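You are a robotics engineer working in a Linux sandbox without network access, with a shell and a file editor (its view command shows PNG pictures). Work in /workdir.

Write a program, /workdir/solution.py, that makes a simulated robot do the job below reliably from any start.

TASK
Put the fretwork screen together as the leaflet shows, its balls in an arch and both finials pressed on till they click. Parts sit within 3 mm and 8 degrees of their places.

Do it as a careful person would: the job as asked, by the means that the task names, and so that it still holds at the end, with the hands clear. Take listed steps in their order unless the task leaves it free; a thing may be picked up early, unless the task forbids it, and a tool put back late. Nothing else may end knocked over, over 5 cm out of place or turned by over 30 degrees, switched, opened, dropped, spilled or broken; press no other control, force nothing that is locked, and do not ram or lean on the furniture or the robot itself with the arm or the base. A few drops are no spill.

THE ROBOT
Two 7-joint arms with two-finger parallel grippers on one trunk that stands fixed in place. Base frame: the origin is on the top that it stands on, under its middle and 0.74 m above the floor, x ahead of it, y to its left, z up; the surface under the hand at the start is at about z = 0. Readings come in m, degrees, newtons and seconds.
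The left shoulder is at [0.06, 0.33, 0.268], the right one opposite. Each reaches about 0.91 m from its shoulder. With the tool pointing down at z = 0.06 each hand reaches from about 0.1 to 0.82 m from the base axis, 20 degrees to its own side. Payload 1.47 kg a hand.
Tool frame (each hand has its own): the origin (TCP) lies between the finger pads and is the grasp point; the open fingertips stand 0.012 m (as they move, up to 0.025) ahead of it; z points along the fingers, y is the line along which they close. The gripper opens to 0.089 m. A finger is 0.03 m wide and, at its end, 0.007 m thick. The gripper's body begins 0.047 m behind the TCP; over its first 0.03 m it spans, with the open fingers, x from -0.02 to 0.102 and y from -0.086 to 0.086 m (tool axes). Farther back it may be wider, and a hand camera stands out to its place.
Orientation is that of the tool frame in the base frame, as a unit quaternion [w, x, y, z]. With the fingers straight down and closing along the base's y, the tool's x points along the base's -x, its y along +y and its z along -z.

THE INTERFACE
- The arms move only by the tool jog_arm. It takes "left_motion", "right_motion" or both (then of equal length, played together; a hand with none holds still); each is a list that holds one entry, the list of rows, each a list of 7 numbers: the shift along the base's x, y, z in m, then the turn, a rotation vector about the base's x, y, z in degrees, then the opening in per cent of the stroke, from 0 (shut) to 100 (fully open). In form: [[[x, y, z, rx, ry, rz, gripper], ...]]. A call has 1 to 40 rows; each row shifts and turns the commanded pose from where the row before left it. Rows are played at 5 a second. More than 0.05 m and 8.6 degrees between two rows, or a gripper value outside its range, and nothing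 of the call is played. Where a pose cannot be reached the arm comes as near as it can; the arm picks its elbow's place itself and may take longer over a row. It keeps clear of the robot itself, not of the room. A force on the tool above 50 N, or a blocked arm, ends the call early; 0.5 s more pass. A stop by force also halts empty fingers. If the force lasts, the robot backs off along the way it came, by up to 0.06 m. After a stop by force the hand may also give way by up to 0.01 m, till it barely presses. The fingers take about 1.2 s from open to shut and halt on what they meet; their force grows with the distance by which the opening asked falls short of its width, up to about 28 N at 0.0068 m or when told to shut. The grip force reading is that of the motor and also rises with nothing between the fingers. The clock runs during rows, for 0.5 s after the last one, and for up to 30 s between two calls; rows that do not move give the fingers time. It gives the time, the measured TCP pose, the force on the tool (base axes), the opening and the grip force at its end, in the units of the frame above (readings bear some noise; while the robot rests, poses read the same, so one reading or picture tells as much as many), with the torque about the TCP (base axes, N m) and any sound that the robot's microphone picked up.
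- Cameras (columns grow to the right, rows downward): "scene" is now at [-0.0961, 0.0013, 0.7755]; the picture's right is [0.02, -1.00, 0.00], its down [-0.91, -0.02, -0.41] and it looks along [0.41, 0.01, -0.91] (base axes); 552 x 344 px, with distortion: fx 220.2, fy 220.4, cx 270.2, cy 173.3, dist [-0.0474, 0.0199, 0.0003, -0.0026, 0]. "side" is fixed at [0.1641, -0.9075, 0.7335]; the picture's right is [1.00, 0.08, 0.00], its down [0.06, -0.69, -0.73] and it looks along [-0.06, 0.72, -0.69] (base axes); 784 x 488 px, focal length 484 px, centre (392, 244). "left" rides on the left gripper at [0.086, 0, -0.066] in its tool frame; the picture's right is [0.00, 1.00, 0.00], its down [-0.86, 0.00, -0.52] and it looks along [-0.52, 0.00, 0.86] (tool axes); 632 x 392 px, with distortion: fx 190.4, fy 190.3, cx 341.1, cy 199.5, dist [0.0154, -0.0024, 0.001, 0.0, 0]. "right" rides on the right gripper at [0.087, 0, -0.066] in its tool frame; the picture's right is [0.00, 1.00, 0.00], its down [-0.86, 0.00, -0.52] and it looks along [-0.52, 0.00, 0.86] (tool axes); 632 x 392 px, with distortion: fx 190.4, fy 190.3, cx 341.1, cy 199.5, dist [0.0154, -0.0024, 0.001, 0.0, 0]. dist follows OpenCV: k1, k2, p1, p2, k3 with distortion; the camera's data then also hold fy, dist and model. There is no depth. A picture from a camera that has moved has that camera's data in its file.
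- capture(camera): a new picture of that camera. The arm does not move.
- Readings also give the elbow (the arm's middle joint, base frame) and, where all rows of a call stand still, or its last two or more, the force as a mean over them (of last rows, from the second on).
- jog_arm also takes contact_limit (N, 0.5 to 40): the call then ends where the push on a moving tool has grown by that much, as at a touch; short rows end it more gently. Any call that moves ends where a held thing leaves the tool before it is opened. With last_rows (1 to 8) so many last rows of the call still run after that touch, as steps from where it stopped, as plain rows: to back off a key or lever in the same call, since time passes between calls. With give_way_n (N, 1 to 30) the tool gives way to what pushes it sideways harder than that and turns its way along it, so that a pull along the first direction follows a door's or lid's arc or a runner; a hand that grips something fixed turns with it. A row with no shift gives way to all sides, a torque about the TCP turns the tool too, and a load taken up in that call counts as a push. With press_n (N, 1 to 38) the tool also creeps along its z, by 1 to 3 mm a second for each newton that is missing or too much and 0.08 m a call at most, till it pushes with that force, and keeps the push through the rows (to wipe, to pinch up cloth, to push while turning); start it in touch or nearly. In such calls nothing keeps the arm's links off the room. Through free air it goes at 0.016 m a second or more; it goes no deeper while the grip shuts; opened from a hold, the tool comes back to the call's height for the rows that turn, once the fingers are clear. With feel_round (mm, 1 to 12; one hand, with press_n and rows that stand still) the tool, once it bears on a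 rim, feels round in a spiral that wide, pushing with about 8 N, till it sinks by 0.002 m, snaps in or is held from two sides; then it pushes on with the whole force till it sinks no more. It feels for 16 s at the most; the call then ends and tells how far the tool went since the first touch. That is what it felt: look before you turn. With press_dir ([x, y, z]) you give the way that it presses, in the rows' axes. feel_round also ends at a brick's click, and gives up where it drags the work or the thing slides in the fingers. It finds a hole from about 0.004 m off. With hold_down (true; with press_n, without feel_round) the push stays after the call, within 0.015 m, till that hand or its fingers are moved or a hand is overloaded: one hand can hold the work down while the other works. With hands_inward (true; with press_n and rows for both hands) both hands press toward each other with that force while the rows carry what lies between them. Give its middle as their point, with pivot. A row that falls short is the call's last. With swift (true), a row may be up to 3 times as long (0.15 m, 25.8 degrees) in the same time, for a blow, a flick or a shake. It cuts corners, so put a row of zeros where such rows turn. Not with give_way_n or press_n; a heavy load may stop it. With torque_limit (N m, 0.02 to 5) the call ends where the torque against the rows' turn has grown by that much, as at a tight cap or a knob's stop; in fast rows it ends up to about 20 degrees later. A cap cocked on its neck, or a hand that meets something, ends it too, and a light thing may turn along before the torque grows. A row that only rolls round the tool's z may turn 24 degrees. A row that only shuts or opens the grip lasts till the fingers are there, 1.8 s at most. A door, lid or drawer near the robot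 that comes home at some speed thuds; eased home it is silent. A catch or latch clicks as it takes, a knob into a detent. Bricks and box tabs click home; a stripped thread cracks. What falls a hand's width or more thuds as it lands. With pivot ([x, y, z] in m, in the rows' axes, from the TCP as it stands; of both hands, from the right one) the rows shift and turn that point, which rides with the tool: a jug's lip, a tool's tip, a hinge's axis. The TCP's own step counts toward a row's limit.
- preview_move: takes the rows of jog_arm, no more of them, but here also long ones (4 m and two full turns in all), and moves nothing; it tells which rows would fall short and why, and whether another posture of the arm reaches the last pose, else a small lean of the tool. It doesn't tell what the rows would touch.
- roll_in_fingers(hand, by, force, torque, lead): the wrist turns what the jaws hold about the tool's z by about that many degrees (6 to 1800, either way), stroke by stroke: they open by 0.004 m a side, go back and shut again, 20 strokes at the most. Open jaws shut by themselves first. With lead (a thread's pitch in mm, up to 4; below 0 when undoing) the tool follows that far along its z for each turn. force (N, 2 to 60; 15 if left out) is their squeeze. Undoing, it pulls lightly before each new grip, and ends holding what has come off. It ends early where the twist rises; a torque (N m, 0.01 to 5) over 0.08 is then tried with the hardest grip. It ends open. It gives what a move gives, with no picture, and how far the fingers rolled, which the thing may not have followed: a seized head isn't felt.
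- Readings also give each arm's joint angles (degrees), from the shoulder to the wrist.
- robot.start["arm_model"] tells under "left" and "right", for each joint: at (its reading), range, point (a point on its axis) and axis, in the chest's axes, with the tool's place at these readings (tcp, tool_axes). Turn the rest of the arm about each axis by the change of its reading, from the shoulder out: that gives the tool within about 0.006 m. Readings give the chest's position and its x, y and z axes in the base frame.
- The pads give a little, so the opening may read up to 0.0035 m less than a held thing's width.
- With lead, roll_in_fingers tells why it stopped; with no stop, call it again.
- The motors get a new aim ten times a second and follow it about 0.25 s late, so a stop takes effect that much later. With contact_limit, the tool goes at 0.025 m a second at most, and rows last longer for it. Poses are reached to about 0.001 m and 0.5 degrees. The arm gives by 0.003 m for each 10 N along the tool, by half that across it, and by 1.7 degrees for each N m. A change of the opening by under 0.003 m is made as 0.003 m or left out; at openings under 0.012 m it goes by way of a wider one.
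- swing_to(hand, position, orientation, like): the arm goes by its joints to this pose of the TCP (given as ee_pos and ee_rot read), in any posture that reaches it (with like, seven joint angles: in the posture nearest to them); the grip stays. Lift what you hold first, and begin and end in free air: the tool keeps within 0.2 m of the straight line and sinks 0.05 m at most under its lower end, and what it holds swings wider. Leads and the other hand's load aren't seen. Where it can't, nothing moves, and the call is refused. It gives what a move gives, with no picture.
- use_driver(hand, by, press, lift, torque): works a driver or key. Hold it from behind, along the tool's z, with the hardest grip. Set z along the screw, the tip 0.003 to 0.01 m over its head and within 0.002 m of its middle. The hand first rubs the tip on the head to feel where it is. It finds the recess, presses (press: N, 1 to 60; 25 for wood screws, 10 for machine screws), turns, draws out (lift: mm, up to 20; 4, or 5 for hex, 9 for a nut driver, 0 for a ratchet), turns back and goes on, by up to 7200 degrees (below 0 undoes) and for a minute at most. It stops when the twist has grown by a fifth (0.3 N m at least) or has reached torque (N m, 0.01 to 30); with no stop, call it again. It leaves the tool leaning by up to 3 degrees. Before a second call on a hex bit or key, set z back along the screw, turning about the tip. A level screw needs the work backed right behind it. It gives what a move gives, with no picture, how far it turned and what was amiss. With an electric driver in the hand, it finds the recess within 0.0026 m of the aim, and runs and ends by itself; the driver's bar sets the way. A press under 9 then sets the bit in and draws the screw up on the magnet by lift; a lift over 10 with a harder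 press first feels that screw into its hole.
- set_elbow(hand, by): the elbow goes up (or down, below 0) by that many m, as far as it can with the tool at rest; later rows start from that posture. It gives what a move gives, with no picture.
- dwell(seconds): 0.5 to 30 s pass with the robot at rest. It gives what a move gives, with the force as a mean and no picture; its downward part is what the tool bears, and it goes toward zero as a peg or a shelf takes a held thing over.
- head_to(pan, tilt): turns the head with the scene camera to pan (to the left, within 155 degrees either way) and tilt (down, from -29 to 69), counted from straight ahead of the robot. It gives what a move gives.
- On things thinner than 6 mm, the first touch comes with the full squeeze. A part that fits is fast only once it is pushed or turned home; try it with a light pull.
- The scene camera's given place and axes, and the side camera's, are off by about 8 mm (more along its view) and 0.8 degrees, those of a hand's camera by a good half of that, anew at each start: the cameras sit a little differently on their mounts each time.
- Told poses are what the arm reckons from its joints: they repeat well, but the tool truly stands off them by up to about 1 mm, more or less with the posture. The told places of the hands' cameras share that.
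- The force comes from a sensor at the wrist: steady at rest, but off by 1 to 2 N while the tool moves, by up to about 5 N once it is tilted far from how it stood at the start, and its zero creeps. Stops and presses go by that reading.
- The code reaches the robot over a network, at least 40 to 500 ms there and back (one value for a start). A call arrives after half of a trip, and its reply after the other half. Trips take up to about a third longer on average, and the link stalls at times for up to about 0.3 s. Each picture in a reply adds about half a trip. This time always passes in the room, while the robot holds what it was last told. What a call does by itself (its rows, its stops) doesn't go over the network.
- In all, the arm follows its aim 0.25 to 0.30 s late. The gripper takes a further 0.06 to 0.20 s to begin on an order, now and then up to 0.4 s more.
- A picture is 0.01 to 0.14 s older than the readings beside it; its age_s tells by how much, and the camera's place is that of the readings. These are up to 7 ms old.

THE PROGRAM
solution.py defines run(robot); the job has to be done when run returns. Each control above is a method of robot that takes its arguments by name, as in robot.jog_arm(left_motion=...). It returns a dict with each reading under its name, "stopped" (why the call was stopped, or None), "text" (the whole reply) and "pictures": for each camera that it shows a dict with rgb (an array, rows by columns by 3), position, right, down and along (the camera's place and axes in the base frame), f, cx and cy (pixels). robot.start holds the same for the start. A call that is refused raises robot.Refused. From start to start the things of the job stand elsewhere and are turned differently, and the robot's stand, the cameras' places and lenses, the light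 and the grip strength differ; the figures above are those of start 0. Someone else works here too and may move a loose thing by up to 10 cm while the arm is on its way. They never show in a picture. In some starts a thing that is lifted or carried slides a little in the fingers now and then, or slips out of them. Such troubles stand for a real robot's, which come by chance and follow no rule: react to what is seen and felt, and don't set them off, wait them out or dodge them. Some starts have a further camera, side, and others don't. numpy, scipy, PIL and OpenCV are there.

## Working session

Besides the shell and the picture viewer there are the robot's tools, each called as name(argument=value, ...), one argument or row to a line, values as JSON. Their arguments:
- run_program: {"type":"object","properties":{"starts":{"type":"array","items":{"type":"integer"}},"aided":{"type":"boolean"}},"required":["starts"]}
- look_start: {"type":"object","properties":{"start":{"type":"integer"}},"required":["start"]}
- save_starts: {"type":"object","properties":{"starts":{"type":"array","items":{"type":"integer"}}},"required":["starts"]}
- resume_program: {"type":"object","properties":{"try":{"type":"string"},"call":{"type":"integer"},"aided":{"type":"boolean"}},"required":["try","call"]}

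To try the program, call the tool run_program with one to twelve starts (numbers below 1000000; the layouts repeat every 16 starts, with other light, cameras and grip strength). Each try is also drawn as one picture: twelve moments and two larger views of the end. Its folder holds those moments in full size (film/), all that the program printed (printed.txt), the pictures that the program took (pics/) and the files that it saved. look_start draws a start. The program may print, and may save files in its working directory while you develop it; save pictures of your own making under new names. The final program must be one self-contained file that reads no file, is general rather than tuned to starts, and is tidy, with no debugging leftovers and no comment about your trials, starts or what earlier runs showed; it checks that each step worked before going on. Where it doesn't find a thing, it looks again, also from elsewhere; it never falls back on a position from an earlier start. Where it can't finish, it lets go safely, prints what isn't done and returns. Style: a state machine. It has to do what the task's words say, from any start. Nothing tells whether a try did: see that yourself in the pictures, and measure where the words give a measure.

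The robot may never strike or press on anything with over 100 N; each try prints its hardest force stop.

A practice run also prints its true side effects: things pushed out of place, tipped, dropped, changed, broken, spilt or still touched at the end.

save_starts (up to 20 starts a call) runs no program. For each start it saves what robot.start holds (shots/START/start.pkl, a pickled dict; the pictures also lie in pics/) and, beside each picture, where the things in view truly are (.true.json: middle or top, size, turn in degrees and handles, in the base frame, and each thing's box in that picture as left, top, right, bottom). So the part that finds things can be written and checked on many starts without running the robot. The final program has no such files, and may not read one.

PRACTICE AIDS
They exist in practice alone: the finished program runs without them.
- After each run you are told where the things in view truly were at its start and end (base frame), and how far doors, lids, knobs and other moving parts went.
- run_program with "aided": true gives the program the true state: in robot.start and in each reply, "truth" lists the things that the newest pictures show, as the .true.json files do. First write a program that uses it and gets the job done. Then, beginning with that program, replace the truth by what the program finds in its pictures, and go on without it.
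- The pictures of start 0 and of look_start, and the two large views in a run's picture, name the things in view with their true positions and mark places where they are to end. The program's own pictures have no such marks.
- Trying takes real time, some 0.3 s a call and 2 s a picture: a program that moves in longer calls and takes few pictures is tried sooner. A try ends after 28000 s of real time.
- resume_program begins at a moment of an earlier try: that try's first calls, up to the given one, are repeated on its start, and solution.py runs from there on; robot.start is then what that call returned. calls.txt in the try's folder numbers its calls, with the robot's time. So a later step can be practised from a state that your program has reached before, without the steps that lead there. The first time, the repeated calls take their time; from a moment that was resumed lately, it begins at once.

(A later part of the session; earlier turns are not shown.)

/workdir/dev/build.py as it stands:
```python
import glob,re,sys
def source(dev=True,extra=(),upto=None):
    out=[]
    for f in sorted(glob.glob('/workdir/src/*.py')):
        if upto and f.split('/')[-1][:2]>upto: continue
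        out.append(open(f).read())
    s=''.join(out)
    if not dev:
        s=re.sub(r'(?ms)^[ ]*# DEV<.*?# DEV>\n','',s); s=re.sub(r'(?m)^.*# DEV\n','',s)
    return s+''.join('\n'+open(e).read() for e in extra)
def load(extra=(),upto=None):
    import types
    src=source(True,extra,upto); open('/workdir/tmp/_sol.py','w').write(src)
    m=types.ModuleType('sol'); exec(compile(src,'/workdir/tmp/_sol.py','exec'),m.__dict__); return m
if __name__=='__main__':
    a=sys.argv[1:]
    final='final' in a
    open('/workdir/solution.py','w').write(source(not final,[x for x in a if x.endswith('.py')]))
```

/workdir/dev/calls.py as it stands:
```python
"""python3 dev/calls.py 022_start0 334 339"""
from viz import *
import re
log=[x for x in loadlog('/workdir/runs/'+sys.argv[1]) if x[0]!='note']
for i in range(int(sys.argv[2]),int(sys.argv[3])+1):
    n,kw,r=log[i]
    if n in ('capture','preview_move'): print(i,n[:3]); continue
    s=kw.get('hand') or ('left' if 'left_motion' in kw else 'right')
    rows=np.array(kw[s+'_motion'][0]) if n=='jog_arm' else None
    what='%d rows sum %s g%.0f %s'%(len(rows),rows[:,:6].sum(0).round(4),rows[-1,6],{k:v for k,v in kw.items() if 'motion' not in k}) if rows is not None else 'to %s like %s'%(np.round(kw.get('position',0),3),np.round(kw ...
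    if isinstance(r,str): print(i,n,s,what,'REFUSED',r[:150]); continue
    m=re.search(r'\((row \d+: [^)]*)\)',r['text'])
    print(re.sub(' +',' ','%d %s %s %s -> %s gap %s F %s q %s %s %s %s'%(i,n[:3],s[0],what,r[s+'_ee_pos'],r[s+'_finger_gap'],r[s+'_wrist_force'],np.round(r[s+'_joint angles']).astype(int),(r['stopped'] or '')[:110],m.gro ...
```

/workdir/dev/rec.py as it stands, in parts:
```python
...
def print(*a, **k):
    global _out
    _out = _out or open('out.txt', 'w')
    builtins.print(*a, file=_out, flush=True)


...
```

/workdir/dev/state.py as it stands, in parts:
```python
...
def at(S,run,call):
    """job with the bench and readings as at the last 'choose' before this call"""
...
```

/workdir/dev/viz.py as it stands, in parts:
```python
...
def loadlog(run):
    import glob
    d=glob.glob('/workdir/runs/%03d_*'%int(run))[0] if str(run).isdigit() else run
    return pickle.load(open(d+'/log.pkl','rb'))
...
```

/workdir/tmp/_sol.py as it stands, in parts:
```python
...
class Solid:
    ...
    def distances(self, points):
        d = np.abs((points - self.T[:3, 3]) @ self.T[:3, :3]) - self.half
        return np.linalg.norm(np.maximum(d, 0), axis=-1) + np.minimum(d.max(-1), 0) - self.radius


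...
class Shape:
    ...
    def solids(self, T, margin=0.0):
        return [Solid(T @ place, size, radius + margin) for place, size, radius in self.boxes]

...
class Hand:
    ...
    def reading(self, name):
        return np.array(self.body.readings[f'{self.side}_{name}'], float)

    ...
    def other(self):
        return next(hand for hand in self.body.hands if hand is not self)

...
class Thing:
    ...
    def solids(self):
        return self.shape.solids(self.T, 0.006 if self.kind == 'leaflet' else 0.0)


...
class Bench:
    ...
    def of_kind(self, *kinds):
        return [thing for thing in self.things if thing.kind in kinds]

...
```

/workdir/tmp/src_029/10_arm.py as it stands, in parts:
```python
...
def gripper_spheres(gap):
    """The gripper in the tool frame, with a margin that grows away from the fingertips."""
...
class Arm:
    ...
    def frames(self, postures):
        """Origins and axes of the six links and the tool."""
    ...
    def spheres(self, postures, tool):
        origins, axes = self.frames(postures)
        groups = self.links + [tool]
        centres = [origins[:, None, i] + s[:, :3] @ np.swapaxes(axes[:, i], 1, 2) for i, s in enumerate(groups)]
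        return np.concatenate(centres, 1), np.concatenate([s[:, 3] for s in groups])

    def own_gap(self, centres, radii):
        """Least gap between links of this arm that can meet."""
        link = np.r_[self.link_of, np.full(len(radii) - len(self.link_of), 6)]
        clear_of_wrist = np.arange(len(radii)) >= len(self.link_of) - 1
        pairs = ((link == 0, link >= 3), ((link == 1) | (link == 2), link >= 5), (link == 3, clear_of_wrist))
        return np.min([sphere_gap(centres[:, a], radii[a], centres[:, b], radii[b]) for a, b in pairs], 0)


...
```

```bash
cd /workdir/dev; grep -n "blocked" ../runs/0[23]*_start*/out.txt | cut -c1-330 | head -30; python3 calls.py 030_start44 222 262 | cut -c1-260; cat ../src/10_arm.py | sed -n 1,150p
```

```text
../runs/025_start10/out.txt:384:   stopped: stopped in row 7 (right hand): the arm was blocked (arm near the robot's body); the commanded pose is now the measured one [ 0.1223 -0.192   0.0312] [ 0.4 -0.1  0.1]
../runs/030_start44/out.txt:129:   stopped: stopped in row 16 (left hand): the arm was blocked; the commanded pose is now the measured one [0.2867 0.1614 0.2419] [-0.1  0.2  0.7]
../runs/030_start44/out.txt:130:Setback: the left hand did not get through: stopped in row 16 (left hand): the arm was blocked; the commanded pose is now the measured one
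../runs/030_start44/out.txt:134:   stopped: stopped in row 12 (left hand): the arm was blocked (forearm on something outside); the commanded pose is now the measured one [0.2932 0.2199 0.2221] [-0.5 -0.3  0.9]
../runs/030_start44/out.txt:135:A view is left out: the left hand did not get through: stopped in row 12 (left hand): the arm was blocked (forearm on something outside); the commanded pose is now the measured one
../runs/030_start44/out.txt:144:   stopped: stopped in row 5 (left hand): the arm was blocked; the commanded pose is now the measured one [0.2794 0.2213 0.1909] [-0.5  0.   0. ]
../runs/030_start44/out.txt:145:Setback: the left hand did not get through: stopped in row 5 (left hand): the arm was blocked; the commanded pose is now the measured one
../runs/030_start44/out.txt:148:   stopped: stopped in row 2 (left hand): the arm was blocked (forearm on something outside); the commanded pose is now the measured one [0.2782 0.22   0.2395] [-0.3  0.1  0.1]
../runs/030_start44/out.txt:149:Setback: the left hand did not get through: stopped in row 2 (left hand): the arm was blocked (forearm on something outside); the commanded pose is now the measured one
222 jog l 11 rows sum [0. 0. -0.0213 0. 0. 0. ] g0 {'contact_limit': 5.0} -> [0.1917, -0.3056, 0.1583] gap 0.0281 F [-0.5, 0.0, -0.3] q [67 44 11 66 6 74 73] stopped in row 8 (left hand): the force on the tool changed by as much as was asked; the commanded pos
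223 jog l 24 rows sum [-0. 0. 0. 0. 0. 0.] g0 {'press_n': 6, 'press_dir': [0, 0, -1]} -> [0.1926, -0.3057, 0.143] gap 0.0281 F [-0.9, 0.1, 4.4] q [67 44 11 68 6 72 72] 
224 jog l 1 rows sum [0. 0. 0. 0. 0. 0.] g0 {} -> [0.1926, -0.3057, 0.143] gap 0.0281 F [-0.9, 0.1, 4.3] q [67 44 11 68 6 72 72] 
225 cap
226 jog l 2 rows sum [0. 0. 0. 0. 0. 0.] g47 {} -> [0.1926, -0.3056, 0.143] gap 0.0421 F [0.0, -0.3, 0.7] q [66 44 11 68 6 72 72] 
227 jog l 9 rows sum [0.0149 0.0003 0.0581 0. 0. 0. ] g47 {} -> [0.2076, -0.3051, 0.1993] gap 0.0421 F [-0.1, -0.1, 0.5] q [66 44 11 59 6 81 73] 
228 cap
229 jog l 2 rows sum [0. 0. 0. 0. 0. 0.] g56 {} -> [0.2076, -0.3052, 0.1992] gap 0.0499 F [-0.2, -0.1, 0.7] q [66 44 11 59 6 81 73] 
230 pre
231 jog l 20 rows sum [0.102 0.6005 0.0044 3.8827 -14.1435 28.513 ] g56 {} -> [0.2867, 0.1614, 0.2419] gap 0.0499 F [-0.1, 0.2, 0.7] q [38 -37 -3 146 1 72 57] stopped in row 16 (left hand): the arm was blocked; the commanded pose is now the measured one 
232 jog l 2 rows sum [0. 0. 0. 0. 0. 0.] g100 {} -> [0.2868, 0.1614, 0.2419] gap 0.0889 F [-0.1, 0.2, 0.6] q [38 -37 -3 146 1 72 58] 
233 pre
234 jog l 18 rows sum [0.0105 0.0975 -0.0301 17.7561 18.7672 -130.2704] g100 {} -> [0.2932, 0.2199, 0.2221] gap 0.0889 F [-0.5, -0.3, 0.9] q [46 -32 -9 146 -16 81 -13] stopped in row 12 (left hand): the arm was blocked (forearm on something outside); the comma
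235 pre
236 jog l 9 rows sum [0.0553 0.076 -0.0103 -2.1702 10.067 57.7699] g100 {} -> [0.348, 0.2964, 0.2115] gap 0.0889 F [0.0, -0.3, 0.9] q [29 -14 -23 132 -2 85 9] 
237 jog l 1 rows sum [0. 0. 0. 0. 0. 0.] g100 {} -> [0.348, 0.2963, 0.2115] gap 0.0889 F [-0.1, -0.4, 0.9] q [29 -15 -23 132 -2 85 9] 
238 cap
239 pre
240 jog l 15 rows sum [-0.0518 0.035 0.0003 -0.0785 -0.1395 109.9117] g100 {} -> [0.2969, 0.3304, 0.2114] gap 0.0889 F [-0.2, -0.3, 0.7] q [-5 -54 -15 164 13 68 91] 
241 jog l 1 rows sum [0. 0. 0. 0. 0. 0.] g100 {} -> [0.297, 0.3304, 0.2115] gap 0.0889 F [-0.3, -0.3, 0.6] q [-5 -54 -15 163 13 68 91] 
242 cap
243 jog l 2 rows sum [0. 0. 0. 0. 0. 0.] g56 {} -> [0.297, 0.3304, 0.2115] gap 0.0499 F [-0.3, -0.2, 0.6] q [-5 -54 -15 163 13 68 91] 
244 pre
245 jog l 12 rows sum [0.0135 -0.0353 -0.0078 24.4318 -9.4762 -81.4203] g56 {} -> [0.3095, 0.2951, 0.2036] gap 0.0499 F [-0.6, 0.2, 0.4] q [20 -46 -11 158 -8 68 43] 
246 pre
247 jog l 1 rows sum [0. 0. 0. 0. 0. 0.] g56 {} -> [0.3095, 0.2952, 0.2037] gap 0.0499 F [-0.6, 0.2, 0.5] q [20 -46 -11 158 -8 68 43] 
248 cap
249 jog l 15 rows sum [0.0001 -0.0001 -0.06 0.1511 -0.0441 0.5432] g56 {'contact_limit': 5.0} -> [0.3096, 0.2953, 0.1439] gap 0.0499 F [-0.4, -0.5, 0.5] q [19 -41 -12 165 -9 55 43] 
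250 cap
251 jog l 2 rows sum [0. 0. 0. 0. 0. 0.] g0 {} -> [0.3097, 0.2952, 0.1441] gap 0.0281 F [-0.2, -0.6, 0.6] q [19 -41 -12 165 -9 55 43] 
252 jog l 9 rows sum [0. 0. 0.035 0. 0. 0. ] g0 {'contact_limit': 14.0} -> [0.3093, 0.2953, 0.1794] gap 0.0281 F [0.0, 0.0, -0.2] q [19 -44 -10 161 -8 63 43] 
253 pre
254 jog l 12 rows sum [-0.1192 -0.2911 0.0448 -0.0998 0.3474 -27.8271] g0 {} -> [0.2794, 0.2213, 0.1909] gap 0.0281 F [-0.5, 0.0, 0.0] q [29 -46 -2 161 -2 66 49] stopped in row 5 (left hand): the arm was blocked; the commanded pose is now the measured one 
255 jog l 4 rows sum [0. 0. 0. 0. 0. 0.] g0 {} -> [0.2794, 0.2218, 0.1914] gap 0.0281 F [-0.2, 0.0, -0.3] q [29 -46 -2 161 -2 66 49] 
256 jog l 10 rows sum [-0.0001 -0.0002 0.05 0. 0. 0. ] g0 {'contact_limit': 12} -> [0.279, 0.2216, 0.2394] gap 0.0281 F [0.0, 0.1, 0.2] q [28 -48 -1 153 -1 75 49] 
257 pre
258 jog l 9 rows sum [-0.0889 -0.2174 -0.0152 -0.7686 0.351 -20.6793] g0 {} -> [0.2782, 0.22, 0.2395] gap 0.0281 F [-0.3, 0.1, 0.1] q [25 -48 2 153 1 75 46] stopped in row 2 (left hand): the arm was blocked (forearm on something outside); the commanded pose is
259 jog l 4 rows sum [0. 0. 0. 0. 0. 0.] g0 {} -> [0.2783, 0.22, 0.2396] gap 0.0281 F [-0.4, 0.1, 0.2] q [25 -48 2 153 1 75 46] 
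260 jog l 10 rows sum [-0.0001 -0.0006 0.05 0. 0. 0. ] g0 {'contact_limit': 12} -> [0.2783, 0.2193, 0.2894] gap 0.0281 F [-0.5, 0.2, -0.1] q [24 -47 2 145 1 83 46] 
261 pre
262 jog l 10 rows sum [-0.0882 -0.2151 -0.0652 -0.7687 0.5814 -20.6793] g0 {} -> [0.1893, 0.0034, 0.2245] gap 0.0281 F [-0.2, -0.3, 0.0] q [37 -26 28 140 14 64 57] 


# ----------------------------------------------------------------------------- the arms

STROKE = 0.0887
PALM = 0.047
UPPER_ARM = np.array([0.0525, 0, 0.293])
FOREARM = np.array([-0.0775, 0, 0.3425])
WRIST = np.array([-0.076, 0, 0.247])
HALF_TURN = np.diag([-1.0, -1.0, 1.0])
LINKS = [   # of the right arm, each in its joint's frame; the left arm is its mirror image
    np.vstack([(0, 0, -0.283, 0.08), beads([(0, 0, -0.25), (0, 0, -0.04)], 0.051, 0.03), beads([(0, -0.012, 0), (0, 0.03, 0)], 0.053)]),
    np.vstack([beads([(0, 0.086, 0), (0, 0.086, 0.105), (0, 0, 0.105)], 0.052), beads([(0, 0, 0.14), (0, 0, 0.22)], 0.048)]),
    beads([(0, 0, 0.25), (0.0525, -0.03, 0.293), (0.0525, 0.03, 0.293)], 0.05),
    beads([(0, -0.086, 0), (-0.0775, -0.078, 0.085), (-0.0775, 0, 0.085), (-0.0775, 0, 0.17)], 0.047),
    beads([(0, 0, -0.15), (0, -0.05, -0.07), (0, -0.05, 0), (0, 0.03, 0)], 0.042),
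    beads([(-0.035, 0.005, 0), (-0.076, 0, 0), (-0.076, 0, 0.085)], 0.043)]
MAST = [rod((0, 0, -0.1), (0, 0, 0.02), 0.056), rod((0, 0, 0), (0, 0, 0.11), 0.036),
        slab((-0.1, -0.028, 0.09), (0.076, 0.028, 0.135)), rod((0, 0, 0.12), (-0.05, 0, 0.72), 0.03),
        Solid(pose((-0.08, 0, 0.8)), radius=0.11)]
COLUMNS = [rod((0.076, y, 0.055), (0.076, y, top), radius)     # that carry the arms, as wide as the controller takes them
           for y in (-0.33, 0.33) for top, radius in ((0.07, 0.068), (0.268, 0.058))]


def finger_reach(gap):
    """How far the fingertips stand ahead of the TCP: they swing on links as they close."""
    return float(np.sqrt(0.055 ** 2 - (0.0355 - (STROKE - gap) / 2) ** 2) - 0.030)


def gripper_spheres(gap):
    """The gripper in the tool frame, with a margin that grows away from the fingertips."""
    tip, spheres = finger_reach(gap), []
    knuckle = [np.interp(gap, (0, 0.036, 0.053, STROKE), v) for v in ((0.044, 0.06, 0.067, 0.078), (-0.042, -0.047, -0.052, -0.067))]
    for s in (-1, 1):
        spheres += [(x, s * (gap / 2 + 0.0035), tip - back, 0.004)
                    for x in (-0.0115, -0.004, 0.004, 0.0115) for back in (0.0035, 0.011, 0.019, 0.028, 0.038)]
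        spheres += [(x, s * (gap / 2 + 0.007), tip - back, 0.007) for x in (-0.004, 0.004) for back in (0.017, 0.027, 0.037)]
        spheres += [(0, s * y, z, 0.013) for y, z in np.linspace((gap / 2 + 0.011, tip - 0.047), knuckle, 4)]
        spheres += [(x, s * y, -0.06, 0.016) for x in (-0.012, 0.012) for y in (0.012, 0.037)]
        spheres += [(0, s * 0.026, -0.082, 0.033), (0, s * 0.018, -0.108, 0.041), (0, s * 0.012, -0.14, 0.044),
                    (-0.044, s * 0.016, -0.094, 0.024), (-0.044, s * 0.016, -0.114, 0.024)]
    return np.array(spheres + [(0.092, 0, -0.078, 0.025), (0.068, 0, -0.098, 0.014), (0.05, 0, -0.11, 0.014)])


def axis_turns(axis, radians):
    c, s = np.cos(radians), np.sin(radians)
    o, i = np.zeros_like(c), np.ones_like(c)
    rows = [c, o, s, o, i, o, -s, o, c] if axis == 'y' else [c, -s, o, s, c, o, o, o, i]
    return np.stack(rows, -1).reshape(np.shape(radians) + (3, 3))


class Arm:
    """Kinematics and shape of one arm.  Postures are rows of seven joint angles."""

    def __init__(self, side, start):
        model = start['arm_model'][side]
        self.shoulder = np.array(start['chest position']) + model['point'][0]
        self.limits = np.array(model['range'], float)
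        self.mirror = -1 if side == 'left' else 1
        self.signs = np.array([self.mirror, 1] * 3 + [self.mirror])
        self.links = [spheres * [1, self.mirror, 1, 1] for spheres in LINKS]
        self.link_of = np.concatenate([np.full(len(s), i) for i, s in enumerate(self.links)])

    def frames(self, postures):
        """Origins and axes of the six links and the tool."""
        q = np.radians(np.atleast_2d(postures) * self.signs)
        axes = list(itertools.accumulate((axis_turns('zy'[i % 2], q[:, i]) for i in range(7)), np.matmul))
        shoulder = np.broadcast_to(self.shoulder, (len(q), 3))
        elbow = shoulder + axes[2] @ UPPER_ARM
        wrist = elbow + axes[3] @ FOREARM
        origins = [shoulder, shoulder, shoulder, elbow, wrist, wrist, wrist + axes[5] @ WRIST]
        return np.stack(origins, 1), np.stack(axes[:6] + [axes[6] @ HALF_TURN], 1)

    def tool(self, posture):
        origins, axes = self.frames(posture)
        return pose(origins[0, 6], axes[0, 6])

    def slack(self, postures):
        return np.minimum(postures - self.limits[:, 0], self.limits[:, 1] - postures).min(-1)

    def droop(self, postures):
        """How far the elbow is below the heights at which a swing ends in the posture asked for."""
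        return np.maximum(self.shoulder[2] + 0.22 - self.frames(postures)[0][:, 3, 2], 0)

    def postures(self, T):
        """All postures that reach a pose, in closed form for a grid of last-joint angles."""
        q7 = np.radians(np.arange(-170, 171, 2.5))
        R6 = T[:3, :3] @ HALF_TURN @ axis_turns('z', -q7)
        wrist = T[:3, 3] - self.shoulder - R6 @ WRIST
        upper, fore, found = np.linalg.norm(UPPER_ARM), np.linalg.norm(FOREARM), []
        with np.errstate(invalid='ignore'):
            q4 = (np.arccos(((wrist ** 2).sum(1) - upper ** 2 - fore ** 2) / (2 * upper * fore))
                  + np.arcsin(UPPER_ARM[0] / upper) - np.arcsin(FOREARM[0] / fore))
            seen6 = np.einsum('nji,nj->ni', R6, wrist)
            spread = np.arccos((axis_turns('y', -q4) @ UPPER_ARM + FOREARM)[:, 2] / np.hypot(seen6[:, 0], seen6[:, 2]))
        for bend, s in itertools.product((1, -1), repeat=2):
            q6 = np.arctan2(-seen6[:, 0], seen6[:, 2]) + bend * spread
            R5 = R6 @ axis_turns('y', -q6)
            seen5 = np.einsum('nji,nj->ni', R5, wrist)
            q5 = np.arctan2(seen5[:, 1], -seen5[:, 0])
            R3 = R5 @ axis_turns('z', -q5) @ axis_turns('y', -q4)
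            found.append(np.column_stack([np.arctan2(s * R3[:, 1, 2], s * R3[:, 0, 2]), s * np.arccos(np.clip(R3[:, 2, 2], -1, 1)),
                                          np.arctan2(s * R3[:, 2, 1], -s * R3[:, 2, 0]), q4, q5, q6, q7]))
        q = (np.degrees(np.vstack(found)) * self.signs - self.limits[:, 0]) % 360 + self.limits[:, 0]
        return q[self.slack(q) > 3]

    def follow(self, postures, line):
        """Postures along a line of poses when the joints move as little as they can, as in a jog.

        Returns (starts, poses, 7), with NaN where the line is lost."""
        q, path = np.array(np.atleast_2d(postures), float), []
        for T in line:
            for _ in range(3):
                origins, axes = self.frames(q)
                pivots = np.stack([axes[:, i, :, 1 if i % 2 else 2] for i in range(7)], 1) * self.signs[:, None]
                J = np.concatenate([np.cross(pivots, origins[:, 6:] - origins), pivots], 2)
                miss = np.hstack([T[:3, 3] - origins[:, 6], 0.5 * np.cross(axes[:, 6], T[:3, :3], axis=-2).sum(-1)])
                step = J @ np.linalg.solve(np.swapaxes(J, 1, 2) @ J + 1e-6 * np.eye(6), miss[..., None])
                q = q + np.degrees(np.clip(step[..., 0], -0.2, 0.2))
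            path.append(np.where(np.abs(miss).max(1, keepdims=True) < 1e-3, q, np.nan))
        return np.stack(path, 1)

    def spheres(self, postures, tool):
        origins, axes = self.frames(postures)
        groups = self.links + [tool]
        centres = [origins[:, None, i] + s[:, :3] @ np.swapaxes(axes[:, i], 1, 2) for i, s in enumerate(groups)]
        return np.concatenate(centres, 1), np.concatenate([s[:, 3] for s in groups])

    def own_gap(self, centres, radii):
        """Least gap between links of this arm that can meet."""
        link = np.r_[self.link_of, np.full(len(radii) - len(self.link_of), 6)]
        clear_of_wrist = np.arange(len(radii)) >= len(self.link_of) - 1
        pairs = ((link == 0, link >= 3), ((link == 1) | (link == 2), link >= 5), (link == 3, clear_of_wrist))
        return np.min([sphere_gap(centres[:, a], radii[a], centres[:, b], radii[b]) for a, b in pairs], 0)


def lazy_route(costs, is_clear, verdicts, tries=60):
    """The cheapest clear way from node 0 to node 1, or None; a leg is checked only where it would be used."""
    for (i, j), clear in verdicts.items():
        costs[i, j] *= clear
    for _ in range(tries):
        reach, before = dijkstra(costs, indices=0, return_predecessors=True)
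        if not np.isfinite(reach[1]):
            break
        way = [1]
        while way[0]:
            way.insert(0, before[way[0]])
        for i, j in zip(way, way[1:]):
            if (i, j) not in verdicts:
                verdicts[i, j] = verdicts[j, i] = is_clear(i, j)
```

View /workdir/runs/030_start44/film.png

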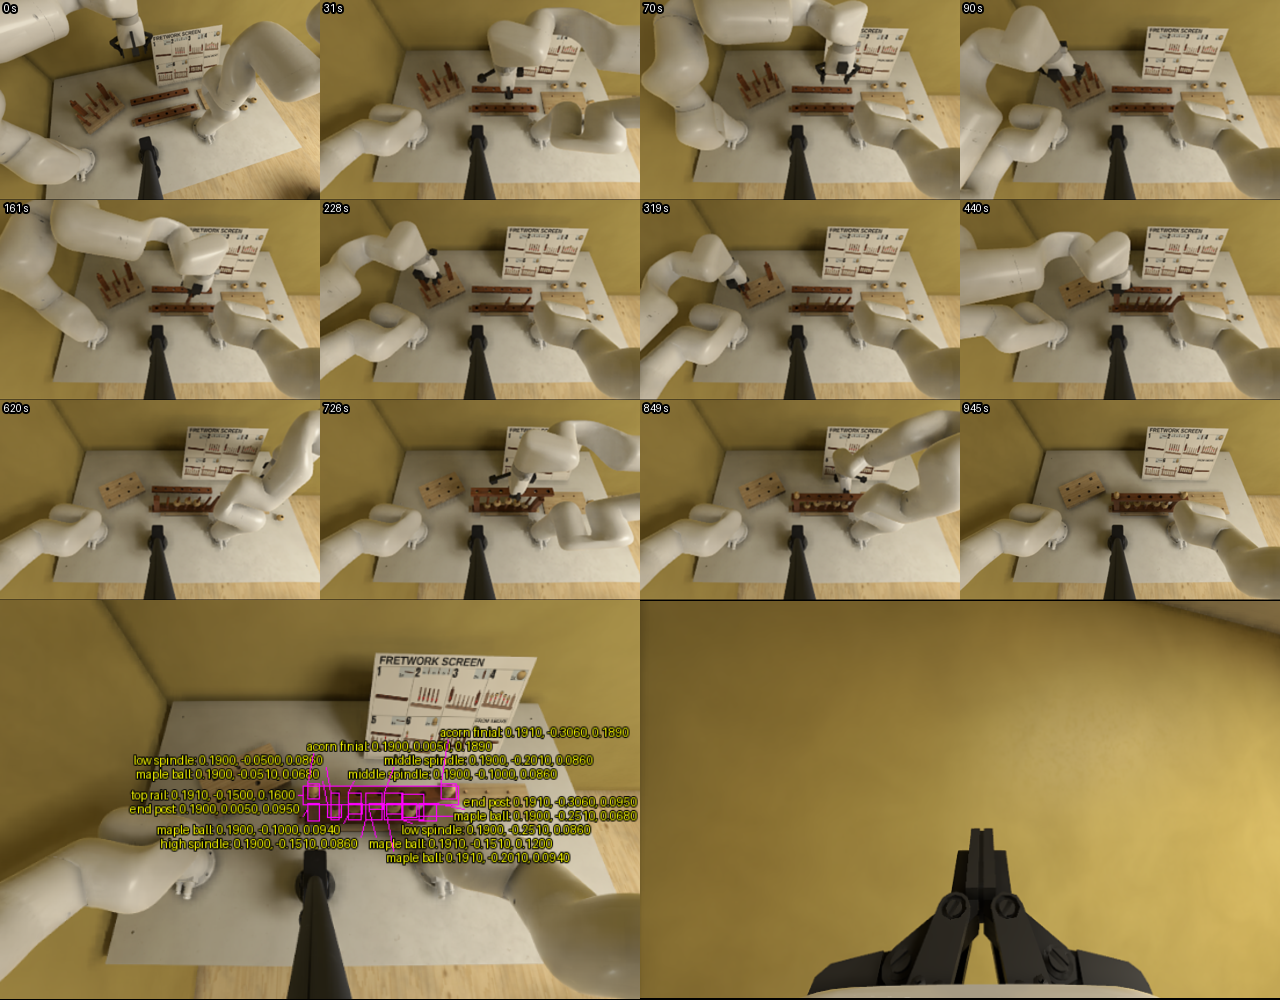

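```bash
cd /workdir/dev; sed -n 150,293p ../src/10_arm.py; cat > /tmp/t.py <<'EOF'
import sys; sys.path.insert(0,'/workdir/dev')
import build
from state import *
S=build.load()
np.set_printoptions(suppress=True,precision=3,linewidth=200)
for call in (231,234,254,258,240,249):
    job=at(S,'030_start44',call); h=job.body.hands[0]; B=job.bench
    sp=h.spheres(); o,_=h.arm.frames(h.posture)
    print(call,h.posture,'elbow',o[0,3],h.reading('elbow'),'wrist',o[0,4],'other',h.other.posture)
    res=[]
    for i,s in enumerate(B.solids()):
        d=s.distances(sp[:,:3])-sp[:,3]; j=d.argmin(); res.append((round(float(d[j]),3),i,int(np.r_[h.arm.link_of,np.full(200,6)][j]),sp[j,:3]))
    print(sorted(res,key=lambda r:r[0])[:4])
    c,r=h.arm.spheres(h.posture,S.gripper_spheres(h.gap)); print('own',h.arm.own_gap(c,r))
print([(e[:3,3],w,m) for e,w,m in B.edges])
print(B.of_kind('leaflet')[0].T)
EOF
python3 /tmp/t.py
```

```text
                verdicts[i, j] = verdicts[j, i] = is_clear(i, j)
            if not verdicts[i, j]:
                costs[i, j] = costs[j, i] = 0
                break
        else:
            return way
    return None


class Space:
    """Where one arm may go, given its tool's shape, the obstacles and the other arm.

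    bend: the side to which the wrist has to stay bent, since a swing with a load cannot take it across."""
    LINK_MARGIN = 0.006
    TRAVEL_MARGIN = 0.012
    WEIGHTS = np.array([1.0, 1.0, 1.0, 1.0, 0.7, 0.7, 0.5])

    def __init__(self, arm, tool, solids, other, bend):
        self.arm, self.tool, self.solids, self.other, self.bend = arm, tool, solids, other, bend
        self.random = np.random.default_rng(0)

    def tool_gaps(self, poses):
        poses = np.asarray(poses)
        centres = self.tool[:, :3] @ np.swapaxes(poses[:, :3, :3], 1, 2) + poses[:, None, :3, 3]
        return clearance(centres, self.tool[:, 3], self.solids + COLUMNS)

    def gaps(self, postures, with_tool=True):
        """Clearance of each posture; that of the tool from the room may be left out."""
        centres, radii = self.arm.spheres(postures, self.tool)
        moving = slice(len(self.arm.links[0]), len(radii) if with_tool else len(self.arm.link_of))
        grown = radii + self.LINK_MARGIN * (np.arange(len(radii)) < len(self.arm.link_of))
        gaps = np.minimum(clearance(centres[:, moving], grown[moving], self.solids), self.arm.own_gap(centres, radii) - self.LINK_MARGIN)
        if self.bend:
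            gaps = np.minimum(gaps, 0.002 * (self.bend * np.atleast_2d(postures)[:, 5] - 22))
        low, high = centres.min((0, 1)) - 0.16, centres.max((0, 1)) + 0.16
        near = self.other[np.all((self.other[:, :3] > low) & (self.other[:, :3] < high), 1)]
        if len(near):
            gaps = np.minimum(gaps, sphere_gap(centres, grown, near[:, :3], near[:, 3]) - self.LINK_MARGIN)
        return gaps

    def effort(self, a, b):
        return np.linalg.norm((a - b) * self.WEIGHTS, axis=-1)

    def line_gap(self, posture, poses, with_tool=True):
        """Clearance of a jog through the poses; below zero too if a joint would run out."""
        path = self.arm.follow(posture, line_through(poses))[0]
        if not np.all(self.arm.slack(path) > 1):
            return -1.0
        return float(self.gaps(path, with_tool).min())

    def postures_for(self, poses, near):
        """Postures for the first pose from which a jog leads through the others, and their costs."""
        line = line_through(poses[::-1], 0.025, 10)
        ends = self.arm.postures(line[0])
        if len(ends):
            gaps = self.gaps(ends, False)
            ends = ends[gaps > 0]
            ends = ends[np.argsort(self.strain(ends, gaps[gaps > 0]) + self.effort(ends, near))[:60:4]]
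        if len(ends):
            paths = self.arm.follow(ends, line)
            paths = paths[np.all(self.arm.slack(paths) > 3, 1)]
            if len(paths):
                flat = paths.reshape(-1, 7)
                gaps = self.gaps(flat, False)
                strain = np.where(gaps > 0, self.strain(flat, gaps), np.inf).reshape(len(paths), -1).max(1)
                costs = strain + self.effort(paths[:, -1], near)
                return [(costs[i], paths[i, -1]) for i in np.argsort(costs) if np.isfinite(costs[i])]
        return []

    def strain(self, postures, gaps):
        """What speaks against a posture, in degrees of joint travel that it is worth to avoid it."""
        if not len(postures):
            return np.zeros(0)
        return (6000 * np.maximum(0.025 - gaps, 0) + 4 * np.maximum(15 - self.arm.slack(postures), 0)
                + 1500 * self.arm.droop(postures) + 4 * np.maximum(45 - postures[:, 3], 0))

    def tool_is_clear(self, poses, ends):
        """Whether the tool has room at each pose; margins shrink towards the ends of its way."""
        need = [gap - 0.001 + 0.15 * np.linalg.norm(poses[:, :3, 3] - T[:3, 3], axis=1) for T, gap in ends]
        return self.tool_gaps(poses) >= np.minimum(np.min(need, 0), self.TRAVEL_MARGIN)

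    def arches(self, here, there):
        """Clear ways for the tool, as poses to pass: straight if it can, then higher and higher."""
        ends = list(zip((here, there), self.tool_gaps([here, there])))
        for lift, bulge in ((None, 0), (0, 0), (0.04, 0), (0.09, 0), (0.15, 0), (0.04, 0.08), (0.15, 0.08), (0.23, 0.04)):
            via = []
            if lift is not None:
                via = [shifted(T, Z * (max(here[2, 3], there[2, 3]) + lift - T[2, 3])) for T in (here, there)]
                via.insert(1, shifted(between(*via, 0.5), X * bulge))
            if self.tool_is_clear(line_through([here, *via, there], 0.012, 6), ends).all():
                yield via + [there]

    def low_way(self, here, there):
        """A way that takes a load round things rather than high over them, or None."""
        ends = list(zip((here, there), self.tool_gaps([here, there])))
        low, high = sorted((here[2, 3], there[2, 3]))
        nodes = np.array([shifted(T, aside + Z * (height - T[2, 3])) for T in (here, there) for height in (low + 0.03, high, high + 0.09)
                          for aside in (0 * X, *(0.07 * ring(12)), *(0.14 * ring(12)))])
        nodes = np.concatenate([[here, there], nodes[self.tool_is_clear(nodes, ends)]])
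        places, rises = nodes[:, :3, 3], nodes[:, 2, 3] - low
        costs = np.linalg.norm(places[:, None] - places, axis=-1) * (1 + 8 * (rises[:, None] + rises)) + 0.05
        way = lazy_route(costs, lambda i, j: self.tool_is_clear(line_through(nodes[[i, j]], 0.012, 6), ends).all(), {}, 400)
        return way and list(nodes[way[1:]])

    def margins(self, postures, ends):
        """The clearance that postures need on a route; it shrinks towards the route's ends."""
        return np.minimum(np.min([gap - 0.001 + 0.0004 * self.effort(postures, end) for end, gap in ends], 0), self.TRAVEL_MARGIN)

    def swing_is_clear(self, a, b, ends):
        """Whether the joints can go straight from a to b."""
        path = np.linspace(a, b, int(np.abs(b - a).sum() / 5) + 3)
        return all(np.all(self.gaps(postures) >= self.margins(postures, ends)) for postures in (path[2::5], path))

    def retreats(self, posture):
        """Postures on the straight ways of the tool up and back from one."""
        T = self.arm.tool(posture)
        return np.vstack([self.arm.follow(posture, line_through([T, shifted(T, 0.24 * way)], 0.03))[0, 2::2]
                          for way in (Z, -T[:3, 2], unit(Z + X))])

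    def route(self, start, goal):
        """Postures to swing through, found on a roadmap that grows as needed."""
        nodes, verdicts = np.array([start, goal], float), {}
        ends = list(zip(nodes, self.gaps(nodes)))
        for spread in (0, 12, 25, 45, 70):
            if spread:
                more = start + self.random.uniform(0, 1, (80, 1)) * (goal - start) + self.random.normal(0, spread, (80, 7))
                more = more[self.arm.droop(more) == 0]
                more = np.vstack([more, self.retreats(start), self.retreats(goal)]) if spread == 12 else more
                more = more[self.arm.slack(more) > 4]
                nodes = np.vstack([nodes, more[self.gaps(more) > self.margins(more, ends)]]) if len(more) else nodes
            way = lazy_route(self.effort(nodes[:, None], nodes[None]) + 25,
                             lambda i, j: self.swing_is_clear(nodes[i], nodes[j], ends), verdicts)
            if way:
                return [q for i, j in zip(way, way[1:]) for q in self.gentle_steps(nodes[i], nodes[j])]
        return None

    def gentle_steps(self, a, b):
        """Split a swing till the tool stays near the straight line and a load turns little, as the controller demands."""
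        track, axes = (frames[:, 6] for frames in self.arm.frames(np.linspace(a, b, 12)))
        stray = np.linalg.norm(track - np.linspace(track[0], track[-1], 12), axis=1).max()
        twist = np.linalg.norm(turn_between(axes[:-1], axes[1:]), axis=1).sum() if self.bend else 0
        if stray < 0.14 and twist < 120 and track[:, 2].min() > min(track[0, 2], track[-1, 2]) - 0.035:
            return [b]
        return self.gentle_steps(a, (a + b) / 2) + self.gentle_steps((a + b) / 2, b)
231 [ 38.2 -36.7  -3.1 146.5   1.   72.2  57.4] elbow [-0.043  0.415  0.534] [-0.043  0.415  0.534] wrist [0.239 0.21  0.491] other [-11.2 -47.3   0.3  55.5  -1.3  49.7   0.8]
[(-0.095, 0, 0, array([ 0.06 ,  0.33 , -0.015])), (0.059, 15, 0, array([ 0.06 ,  0.33 , -0.015])), (0.105, 14, 6, array([0.286, 0.192, 0.222])), (0.108, 12, 6, array([0.286, 0.192, 0.222]))]
own [0.165]
234 [ 46.2 -32.   -8.8 145.6 -15.9  80.6 -12.6] elbow [-0.011  0.416  0.544] [-0.011  0.416  0.544] wrist [0.254 0.196 0.476] other [-11.2 -47.3   0.3  55.5  -1.3  49.7   0.8]
[(-0.095, 0, 0, array([ 0.06 ,  0.33 , -0.015])), (0.051, 14, 6, array([0.326, 0.257, 0.223])), (0.059, 15, 0, array([ 0.06 ,  0.33 , -0.015])), (0.073, 12, 6, array([0.326, 0.257, 0.223]))]
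own [0.157]
254 [ 28.8 -46.2  -1.9 160.6  -1.9  65.6  49.1] elbow [-0.093  0.416  0.509] [-0.093  0.416  0.509] wrist [0.212 0.256 0.438] other [-11.2 -47.3   0.3  55.6  -1.3  49.7   0.8]
[(-0.095, 0, 0, array([ 0.06 ,  0.33 , -0.015])), (0.04, 42, 6, array([0.284, 0.242, 0.17 ])), (0.05, 44, 6, array([0.284, 0.242, 0.17 ])), (0.059, 12, 0, array([ 0.06 ,  0.33 , -0.015]))]
own [0.128]
258 [ 24.6 -47.7   2.2 153.3   1.   74.6  46.5] elbow [-0.106  0.404  0.504] [-0.106  0.404  0.504] wrist [0.21  0.25  0.487] other [-11.2 -47.3   0.3  55.5  -1.3  49.7   0.8]
[(-0.095, 0, 0, array([ 0.06 ,  0.33 , -0.015])), (0.059, 12, 0, array([ 0.06 ,  0.33 , -0.015])), (0.063, 44, 6, array([0.283, 0.241, 0.218])), (0.075, 42, 6, array([0.283, 0.241, 0.218]))]
own [0.136]
240 [ -5.3 -54.4 -15.1 163.5  12.8  68.1  91. ] elbow [-0.149  0.324  0.48 ] [-0.149  0.324  0.48 ] wrist [0.191 0.401 0.436] other [-11.2 -47.3   0.3  55.6  -1.3  49.7   0.8]
[(-0.095, 0, 0, array([ 0.06 ,  0.33 , -0.015])), (0.051, 14, 6, array([0.257, 0.301, 0.208])), (0.059, 15, 0, array([ 0.06 ,  0.33 , -0.015])), (0.062, 12, 6, array([0.252, 0.314, 0.202]))]
own [0.089]
249 [ 18.9 -40.6 -11.7 165.2  -9.2  55.2  43.1] elbow [-0.08   0.389  0.524] [-0.08   0.389  0.524] wrist [0.237 0.316 0.391] other [-11.2 -47.3   0.3  55.6  -1.3  49.7   0.8]
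[(-0.095, 0, 0, array([ 0.06 ,  0.33 , -0.015])), (0.009, 44, 6, array([0.326, 0.291, 0.204])), (0.01, 42, 6, array([0.333, 0.276, 0.149])), (0.059, 12, 0, array([ 0.06 ,  0.33 , -0.015]))]
own [0.114]
[(array([0.628, 0.   , 0.   ]), np.True_, 0), (array([0.25 , 0.354, 0.   ]), np.False_, np.float64(-0.1112370673377106)), (array([ 0.25 , -0.802,  0.   ]), np.False_, 0)]
[[-0.007  0.469 -0.883  0.461]
 [-1.    -0.003  0.006 -0.36 ]
 [ 0.     0.883  0.469  0.131]
 [ 0.     0.     0.     1.   ]]
```

```bash
cd /workdir/dev; cat data.py | head -70; cat > /tmp/t.py <<'EOF'
import sys,glob; sys.path.insert(0,'/workdir/dev')
from data import *
np.set_printoptions(suppress=True,precision=3,linewidth=200)
rows=[]
for d in sorted(glob.glob('/workdir/runs/02[5-9]_start*')+glob.glob('/workdir/runs/030_start*')):
    try: log=loadlog(d)
    except Exception as e: continue
    n=int(d.split('start')[1])
    for name,kw,r in log:
        if name=='note' and kw[0]=='bench':
            rows.append((n%16,n,d.split('/')[-1],[(e[:2,3].round(3).tolist(),round(float(np.degrees(np.arctan2(e[1,0],e[0,0])))),bool(w),round(float(m),3)) for e,w,m in kw[2]])); break
for r in sorted(rows): print(r[0],r[2],r[3])
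EOF
python3 /tmp/t.py
```

```text
from viz import *
import glob
def replay(S,run):
    """-> body, head view, {side:[views]}, truth list"""
    log=loadlog(run); bench=S.Bench(); b=S.Body(Fake(log),bench); views={'left':[],'right':[],'scene':[]}; truth={}
    for c in ('scene','left','right'): b.view(c,b.robot.start['pictures'][c])
    for n,kw,r in log:
        if n=='note' or isinstance(r,str): continue
        for t in r.get('truth',[]) or []:
            truth[(t['name'],tuple(np.round(t['centre'],2)))]=t
        if n=='start': continue
        if n=='capture':
            c=kw['camera']; pic=unpack(r)['pictures'][c]
            if c=='scene': views[c].append(b.view(c,pic))
            else:
                h=b.hands[c=='right']; b.robot.capture=lambda camera:{'pictures':{camera:pic}}; views[c].append(h.look())
        else: b.readings.update(r)
    return b,views,list(truth.values())
def runs(pat): return sorted(glob.glob('/workdir/runs/'+pat),key=lambda s:int(s.split('start')[-1])%16)
def coarse_rail(S,head):
    rails=[T for _,T in S.plank_poses([head],'red',S.SHAPES['top rail'].high,2)]
    return max(rails,key=lambda T:S.colour_map([head],'pale',S.apply(T,S.lattice((-.1,.1,.01),(-.03,.031,.06),.01))).mean())
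def calibrate(S,h,views,rail,n=4):
    shape=S.SHAPES['bottom rail']; vs=views[:n]
    for v in views: v.T=v.told; v.wobble=np.array((3,.3))
    T=S.plank_poses(vs,'red',shape.high,1,near=rail[:3,3],radius=.032)[0][1]
    f=S.Fit(shape,T,vs,(8,8,.3,.1,.1,3),reach=.012,mount=(5,5,5,.6,.6,.6))
    for v in vs: v.T=v.told@f.mount; v.wobble=np.array((.5,.1))
    g=S.Fit(shape,f.T,vs,(8,8,.3,.1,.1,3),reach=.004,mount=(5,5,5,.6,.6,.6))
    h.correction=f.mount@g.mount
    for v in views: v.T=v.told@h.correction; v.wobble=np.array((.6,.1))
    return g
def prepared(S,run):
    b,views,truth=replay(S,run); rail=coarse_rail(S,views['scene'][0]); fits={}
    for h in b.hands: fits[h.side]=calibrate(S,h,views[h.side],rail)
    return b,views,truth,fits
def rectify(view,o,u,v,ur,vr,res):
    us=np.arange(ur[0],ur[1],res); vs=np.arange(vr[1],vr[0],-res)
    G=np.array(o)+us[None,:,None]*np.array(u)+vs[:,None,None]*np.array(v)
    px,ok=view.project(G)
    return cv2.remap(np.ascontiguousarray(view.rgb[...,::-1]),px[...,0].astype(np.float32),px[...,1].astype(np.float32),cv2.INTER_CUBIC)
def gridded(im,ur,vr,res,grid=0.005):
    im=(255*(im/max(np.percentile(im,99),1)).clip(0,1)**0.7).astype(np.uint8); ov=im.copy()
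    for k in range(-100,100):
        t=k*grid; r=int(round((vr[1]-t)/res)); c=int(round((t-ur[0])/res))
        cv2.line(ov,(0,r),(9999,r),(255,0,0),1); cv2.line(ov,(c,0),(c,9999),(255,0,0),1)
        if k%2==0: cv2.putText(im,'%g'%round(t*1000,1),(0,r),0,.35,(255,255,255))
    return cv2.addWeighted(im,.8,ov,.2,0)
def events(S,run,calls=None):
    """yields dicts for each note('fit',...) with the last view"""
    log=loadlog(run); bench=S.Bench(); b=S.Body(Fake(log),bench); view=None; n=0; truth=[]; early={'left':[],'right':[]}
    for c in ('scene','left','right'): b.view(c,b.robot.start['pictures'][c])
    has=any(x[0]=='note' and x[1][0]=='correction' for x in log) and int(run.split('/')[-1][:3])>20
    for name,kw,r in log[1:]:
        if name=='note':
            if kw[0]=='correction' and has: b.hands[kw[1]=='right'].correction=kw[2]
            if kw[0]=='fit' and (calls is None or n in calls):
                if callable(view): view=view()
                yield dict(tag=kw[1],kind=kw[2],T=kw[3],extra=kw[4:],view=view,call=n,truth=truth,body=b,hand=h)
            continue
        n+=1
        if isinstance(r,str): continue
        if name=='capture':
            c=kw['camera']; truth=r.get('truth',[])
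            if has and calls is not None and n not in calls and n>40: continue
            if c=='scene': head=b.view(c,unpack(r)['pictures'][c]); continue
            h=b.hands[c=='right']; pic=unpack(r)['pictures'][c]; b.robot.capture=lambda camera,pic=pic:{'pictures':{camera:pic}}; view=h.look()
            if not has:
                early[c].append(view)
                if len(early[c])==4: calibrate(S,h,early[c],coarse_rail(S,head))
0 029_start16 [([0.628, 0.0], 0, True, 0.0), ([0.25, 0.65], 90, True, 0.0), ([0.25, -0.658], -90, False, 0.0)]
0 030_start48 [([0.628, 0.0], 0, True, 0.0), ([0.25, 0.65], 90, True, 0.0), ([0.25, -0.654], -90, False, 0.0)]
1 030_start49 [([0.628, 0.0], 0, True, 0.0), ([0.25, 0.598], 90, True, 0.0), ([0.25, -0.71], -90, False, 0.0)]
2 029_start18 [([0.628, 0.0], 0, True, 0.0), ([0.25, 0.498], 90, True, 0.0), ([0.25, -0.81], -90, False, 0.0)]
2 030_start50 [([0.628, 0.0], 0, True, 0.0), ([0.25, 0.498], 90, True, 0.0), ([0.25, -0.81], -90, False, 0.0)]
3 025_start3 [([0.628, 0.0], 0, True, 0.0), ([0.25, 0.598], 90, True, 0.0), ([0.25, -0.706], -90, False, 0.0)]
3 028_start3 [([0.628, 0.0], 0, True, 0.0), ([0.25, 0.598], 90, True, 0.0), ([0.25, -0.706], -90, False, 0.0)]
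3 029_start3 [([0.628, 0.0], 0, True, 0.0), ([0.25, 0.598], 90, True, 0.0), ([0.25, -0.706], -90, False, 0.0)]
4 029_start20 [([0.628, 0.0], 0, True, 0.0), ([0.25, 0.498], 90, True, 0.0), ([0.25, -0.806], -90, False, 0.0)]
5 028_start5 [([0.628, 0.0], 0, True, 0.0), ([0.25, 0.494], 90, True, 0.0), ([0.25, -0.806], -90, False, 0.0)]
6 029_start22 [([0.628, 0.0], 0, True, 0.0), ([0.25, 0.498], 90, True, 0.0), ([0.25, -0.806], -90, False, 0.0)]
7 029_start39 [([0.632, 0.0], 0, True, 0.0), ([0.25, 0.798], 90, True, 0.0), ([0.25, -0.502], -90, False, 0.0)]
8 025_start8 [([0.628, 0.0], 0, True, 0.0), ([0.25, 0.698], 90, True, 0.0), ([0.25, -0.606], -90, False, 0.0)]
8 028_start8 [([0.628, 0.0], 0, True, 0.0), ([0.25, 0.698], 90, True, 0.0), ([0.25, -0.61], -90, False, 0.0)]
8 029_start24 [([0.632, 0.0], 0, True, 0.0), ([0.25, 0.698], 90, True, 0.0), ([0.25, -0.606], -90, False, 0.0)]
8 030_start40 [([0.632, 0.0], 0, True, 0.0), ([0.25, 0.702], 90, True, 0.0), ([0.25, -0.61], -90, False, 0.0)]
9 029_start25 [([0.628, 0.0], 0, True, 0.0), ([0.25, 0.546], 90, True, 0.0), ([0.25, -0.758], -90, False, 0.0)]
9 030_start41 [([0.628, 0.0], 0, True, 0.0), ([0.25, 0.546], 90, True, 0.0), ([0.25, -0.754], -90, False, 0.0)]
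10 025_start10 [([0.628, 0.0], 0, True, 0.0), ([0.25, 0.598], 90, True, 0.0), ([0.25, -0.702], -90, False, 0.0)]
10 028_start10 [([0.628, 0.0], 0, True, 0.0), ([0.25, 0.598], 90, True, 0.0), ([0.25, -0.706], -90, False, 0.0)]
10 030_start42 [([0.628, 0.0], 0, True, 0.0), ([0.25, 0.598], 90, True, 0.0), ([0.25, -0.706], -90, False, 0.0)]
11 025_start11 [([0.628, 0.0], 0, True, 0.0), ([0.25, 0.498], 90, True, 0.0), ([0.25, -0.806], -90, False, 0.0)]
11 028_start11 [([0.628, 0.0], 0, True, 0.0), ([0.25, 0.498], 90, True, 0.0), ([0.25, -0.806], -90, False, 0.0)]
11 030_start43 [([0.628, 0.0], 0, True, 0.0), ([0.25, 0.498], 90, True, 0.0), ([0.25, -0.802], -90, False, 0.0)]
12 025_start12 [([0.628, 0.0], 0, True, 0.0), ([0.25, 0.498], 90, True, 0.0), ([0.25, -0.81], -90, False, 0.0)]
12 028_start12 [([0.628, 0.0], 0, True, 0.0), ([0.25, 0.498], 90, True, 0.0), ([0.25, -0.81], -90, False, 0.0)]
12 030_start44 [([0.628, 0.0], 0, True, 0.0), ([0.25, 0.354], 90, False, -0.111), ([0.25, -0.802], -90, False, 0.0)]
13 025_start13 [([0.628, 0.0], 0, True, 0.0), ([0.25, 0.494], 90, True, 0.0), ([0.25, -0.806], -90, False, 0.0)]
13 028_start13 [([0.628, 0.0], 0, True, 0.0), ([0.25, 0.49], 90, True, 0.0), ([0.25, -0.806], -90, False, 0.0)]
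13 029_start13 [([0.628, 0.0], 0, True, 0.0), ([0.25, 0.49], 90, True, 0.0), ([0.25, -0.806], -90, False, 0.0)]
13 030_start45 [([0.628, 0.0], 0, True, 0.0), ([0.25, 0.498], 90, True, 0.0), ([0.25, -0.802], -90, False, 0.0)]
14 025_start14 [([0.628, 0.0], 0, True, 0.0), ([0.25, 0.598], 90, True, 0.0), ([0.25, -0.706], -90, False, 0.0)]
14 030_start46 [([0.628, 0.0], 0, True, 0.0), ([0.25, 0.598], 90, True, 0.0), ([0.25, -0.71], -90, False, 0.0)]
15 025_start15 [([0.628, 0.0], 0, True, 0.0), ([0.25, 0.798], 90, True, 0.0), ([0.25, -0.506], -90, False, 0.0)]
15 028_start15 [([0.632, 0.0], 0, True, 0.0), ([0.25, 0.798], 90, True, 0.0), ([0.25, -0.506], -90, False, 0.0)]
15 029_start31 [([0.628, 0.0], 0, True, 0.0), ([0.25, 0.798], 90, True, 0.0), ([0.25, -0.502], -90, False, 0.0)]
15 030_start47 [([0.628, 0.0], 0, True, 0.0), ([0.25, 0.798], 90, True, 0.0), ([0.25, -0.502], -90, False, 0.0)]
```

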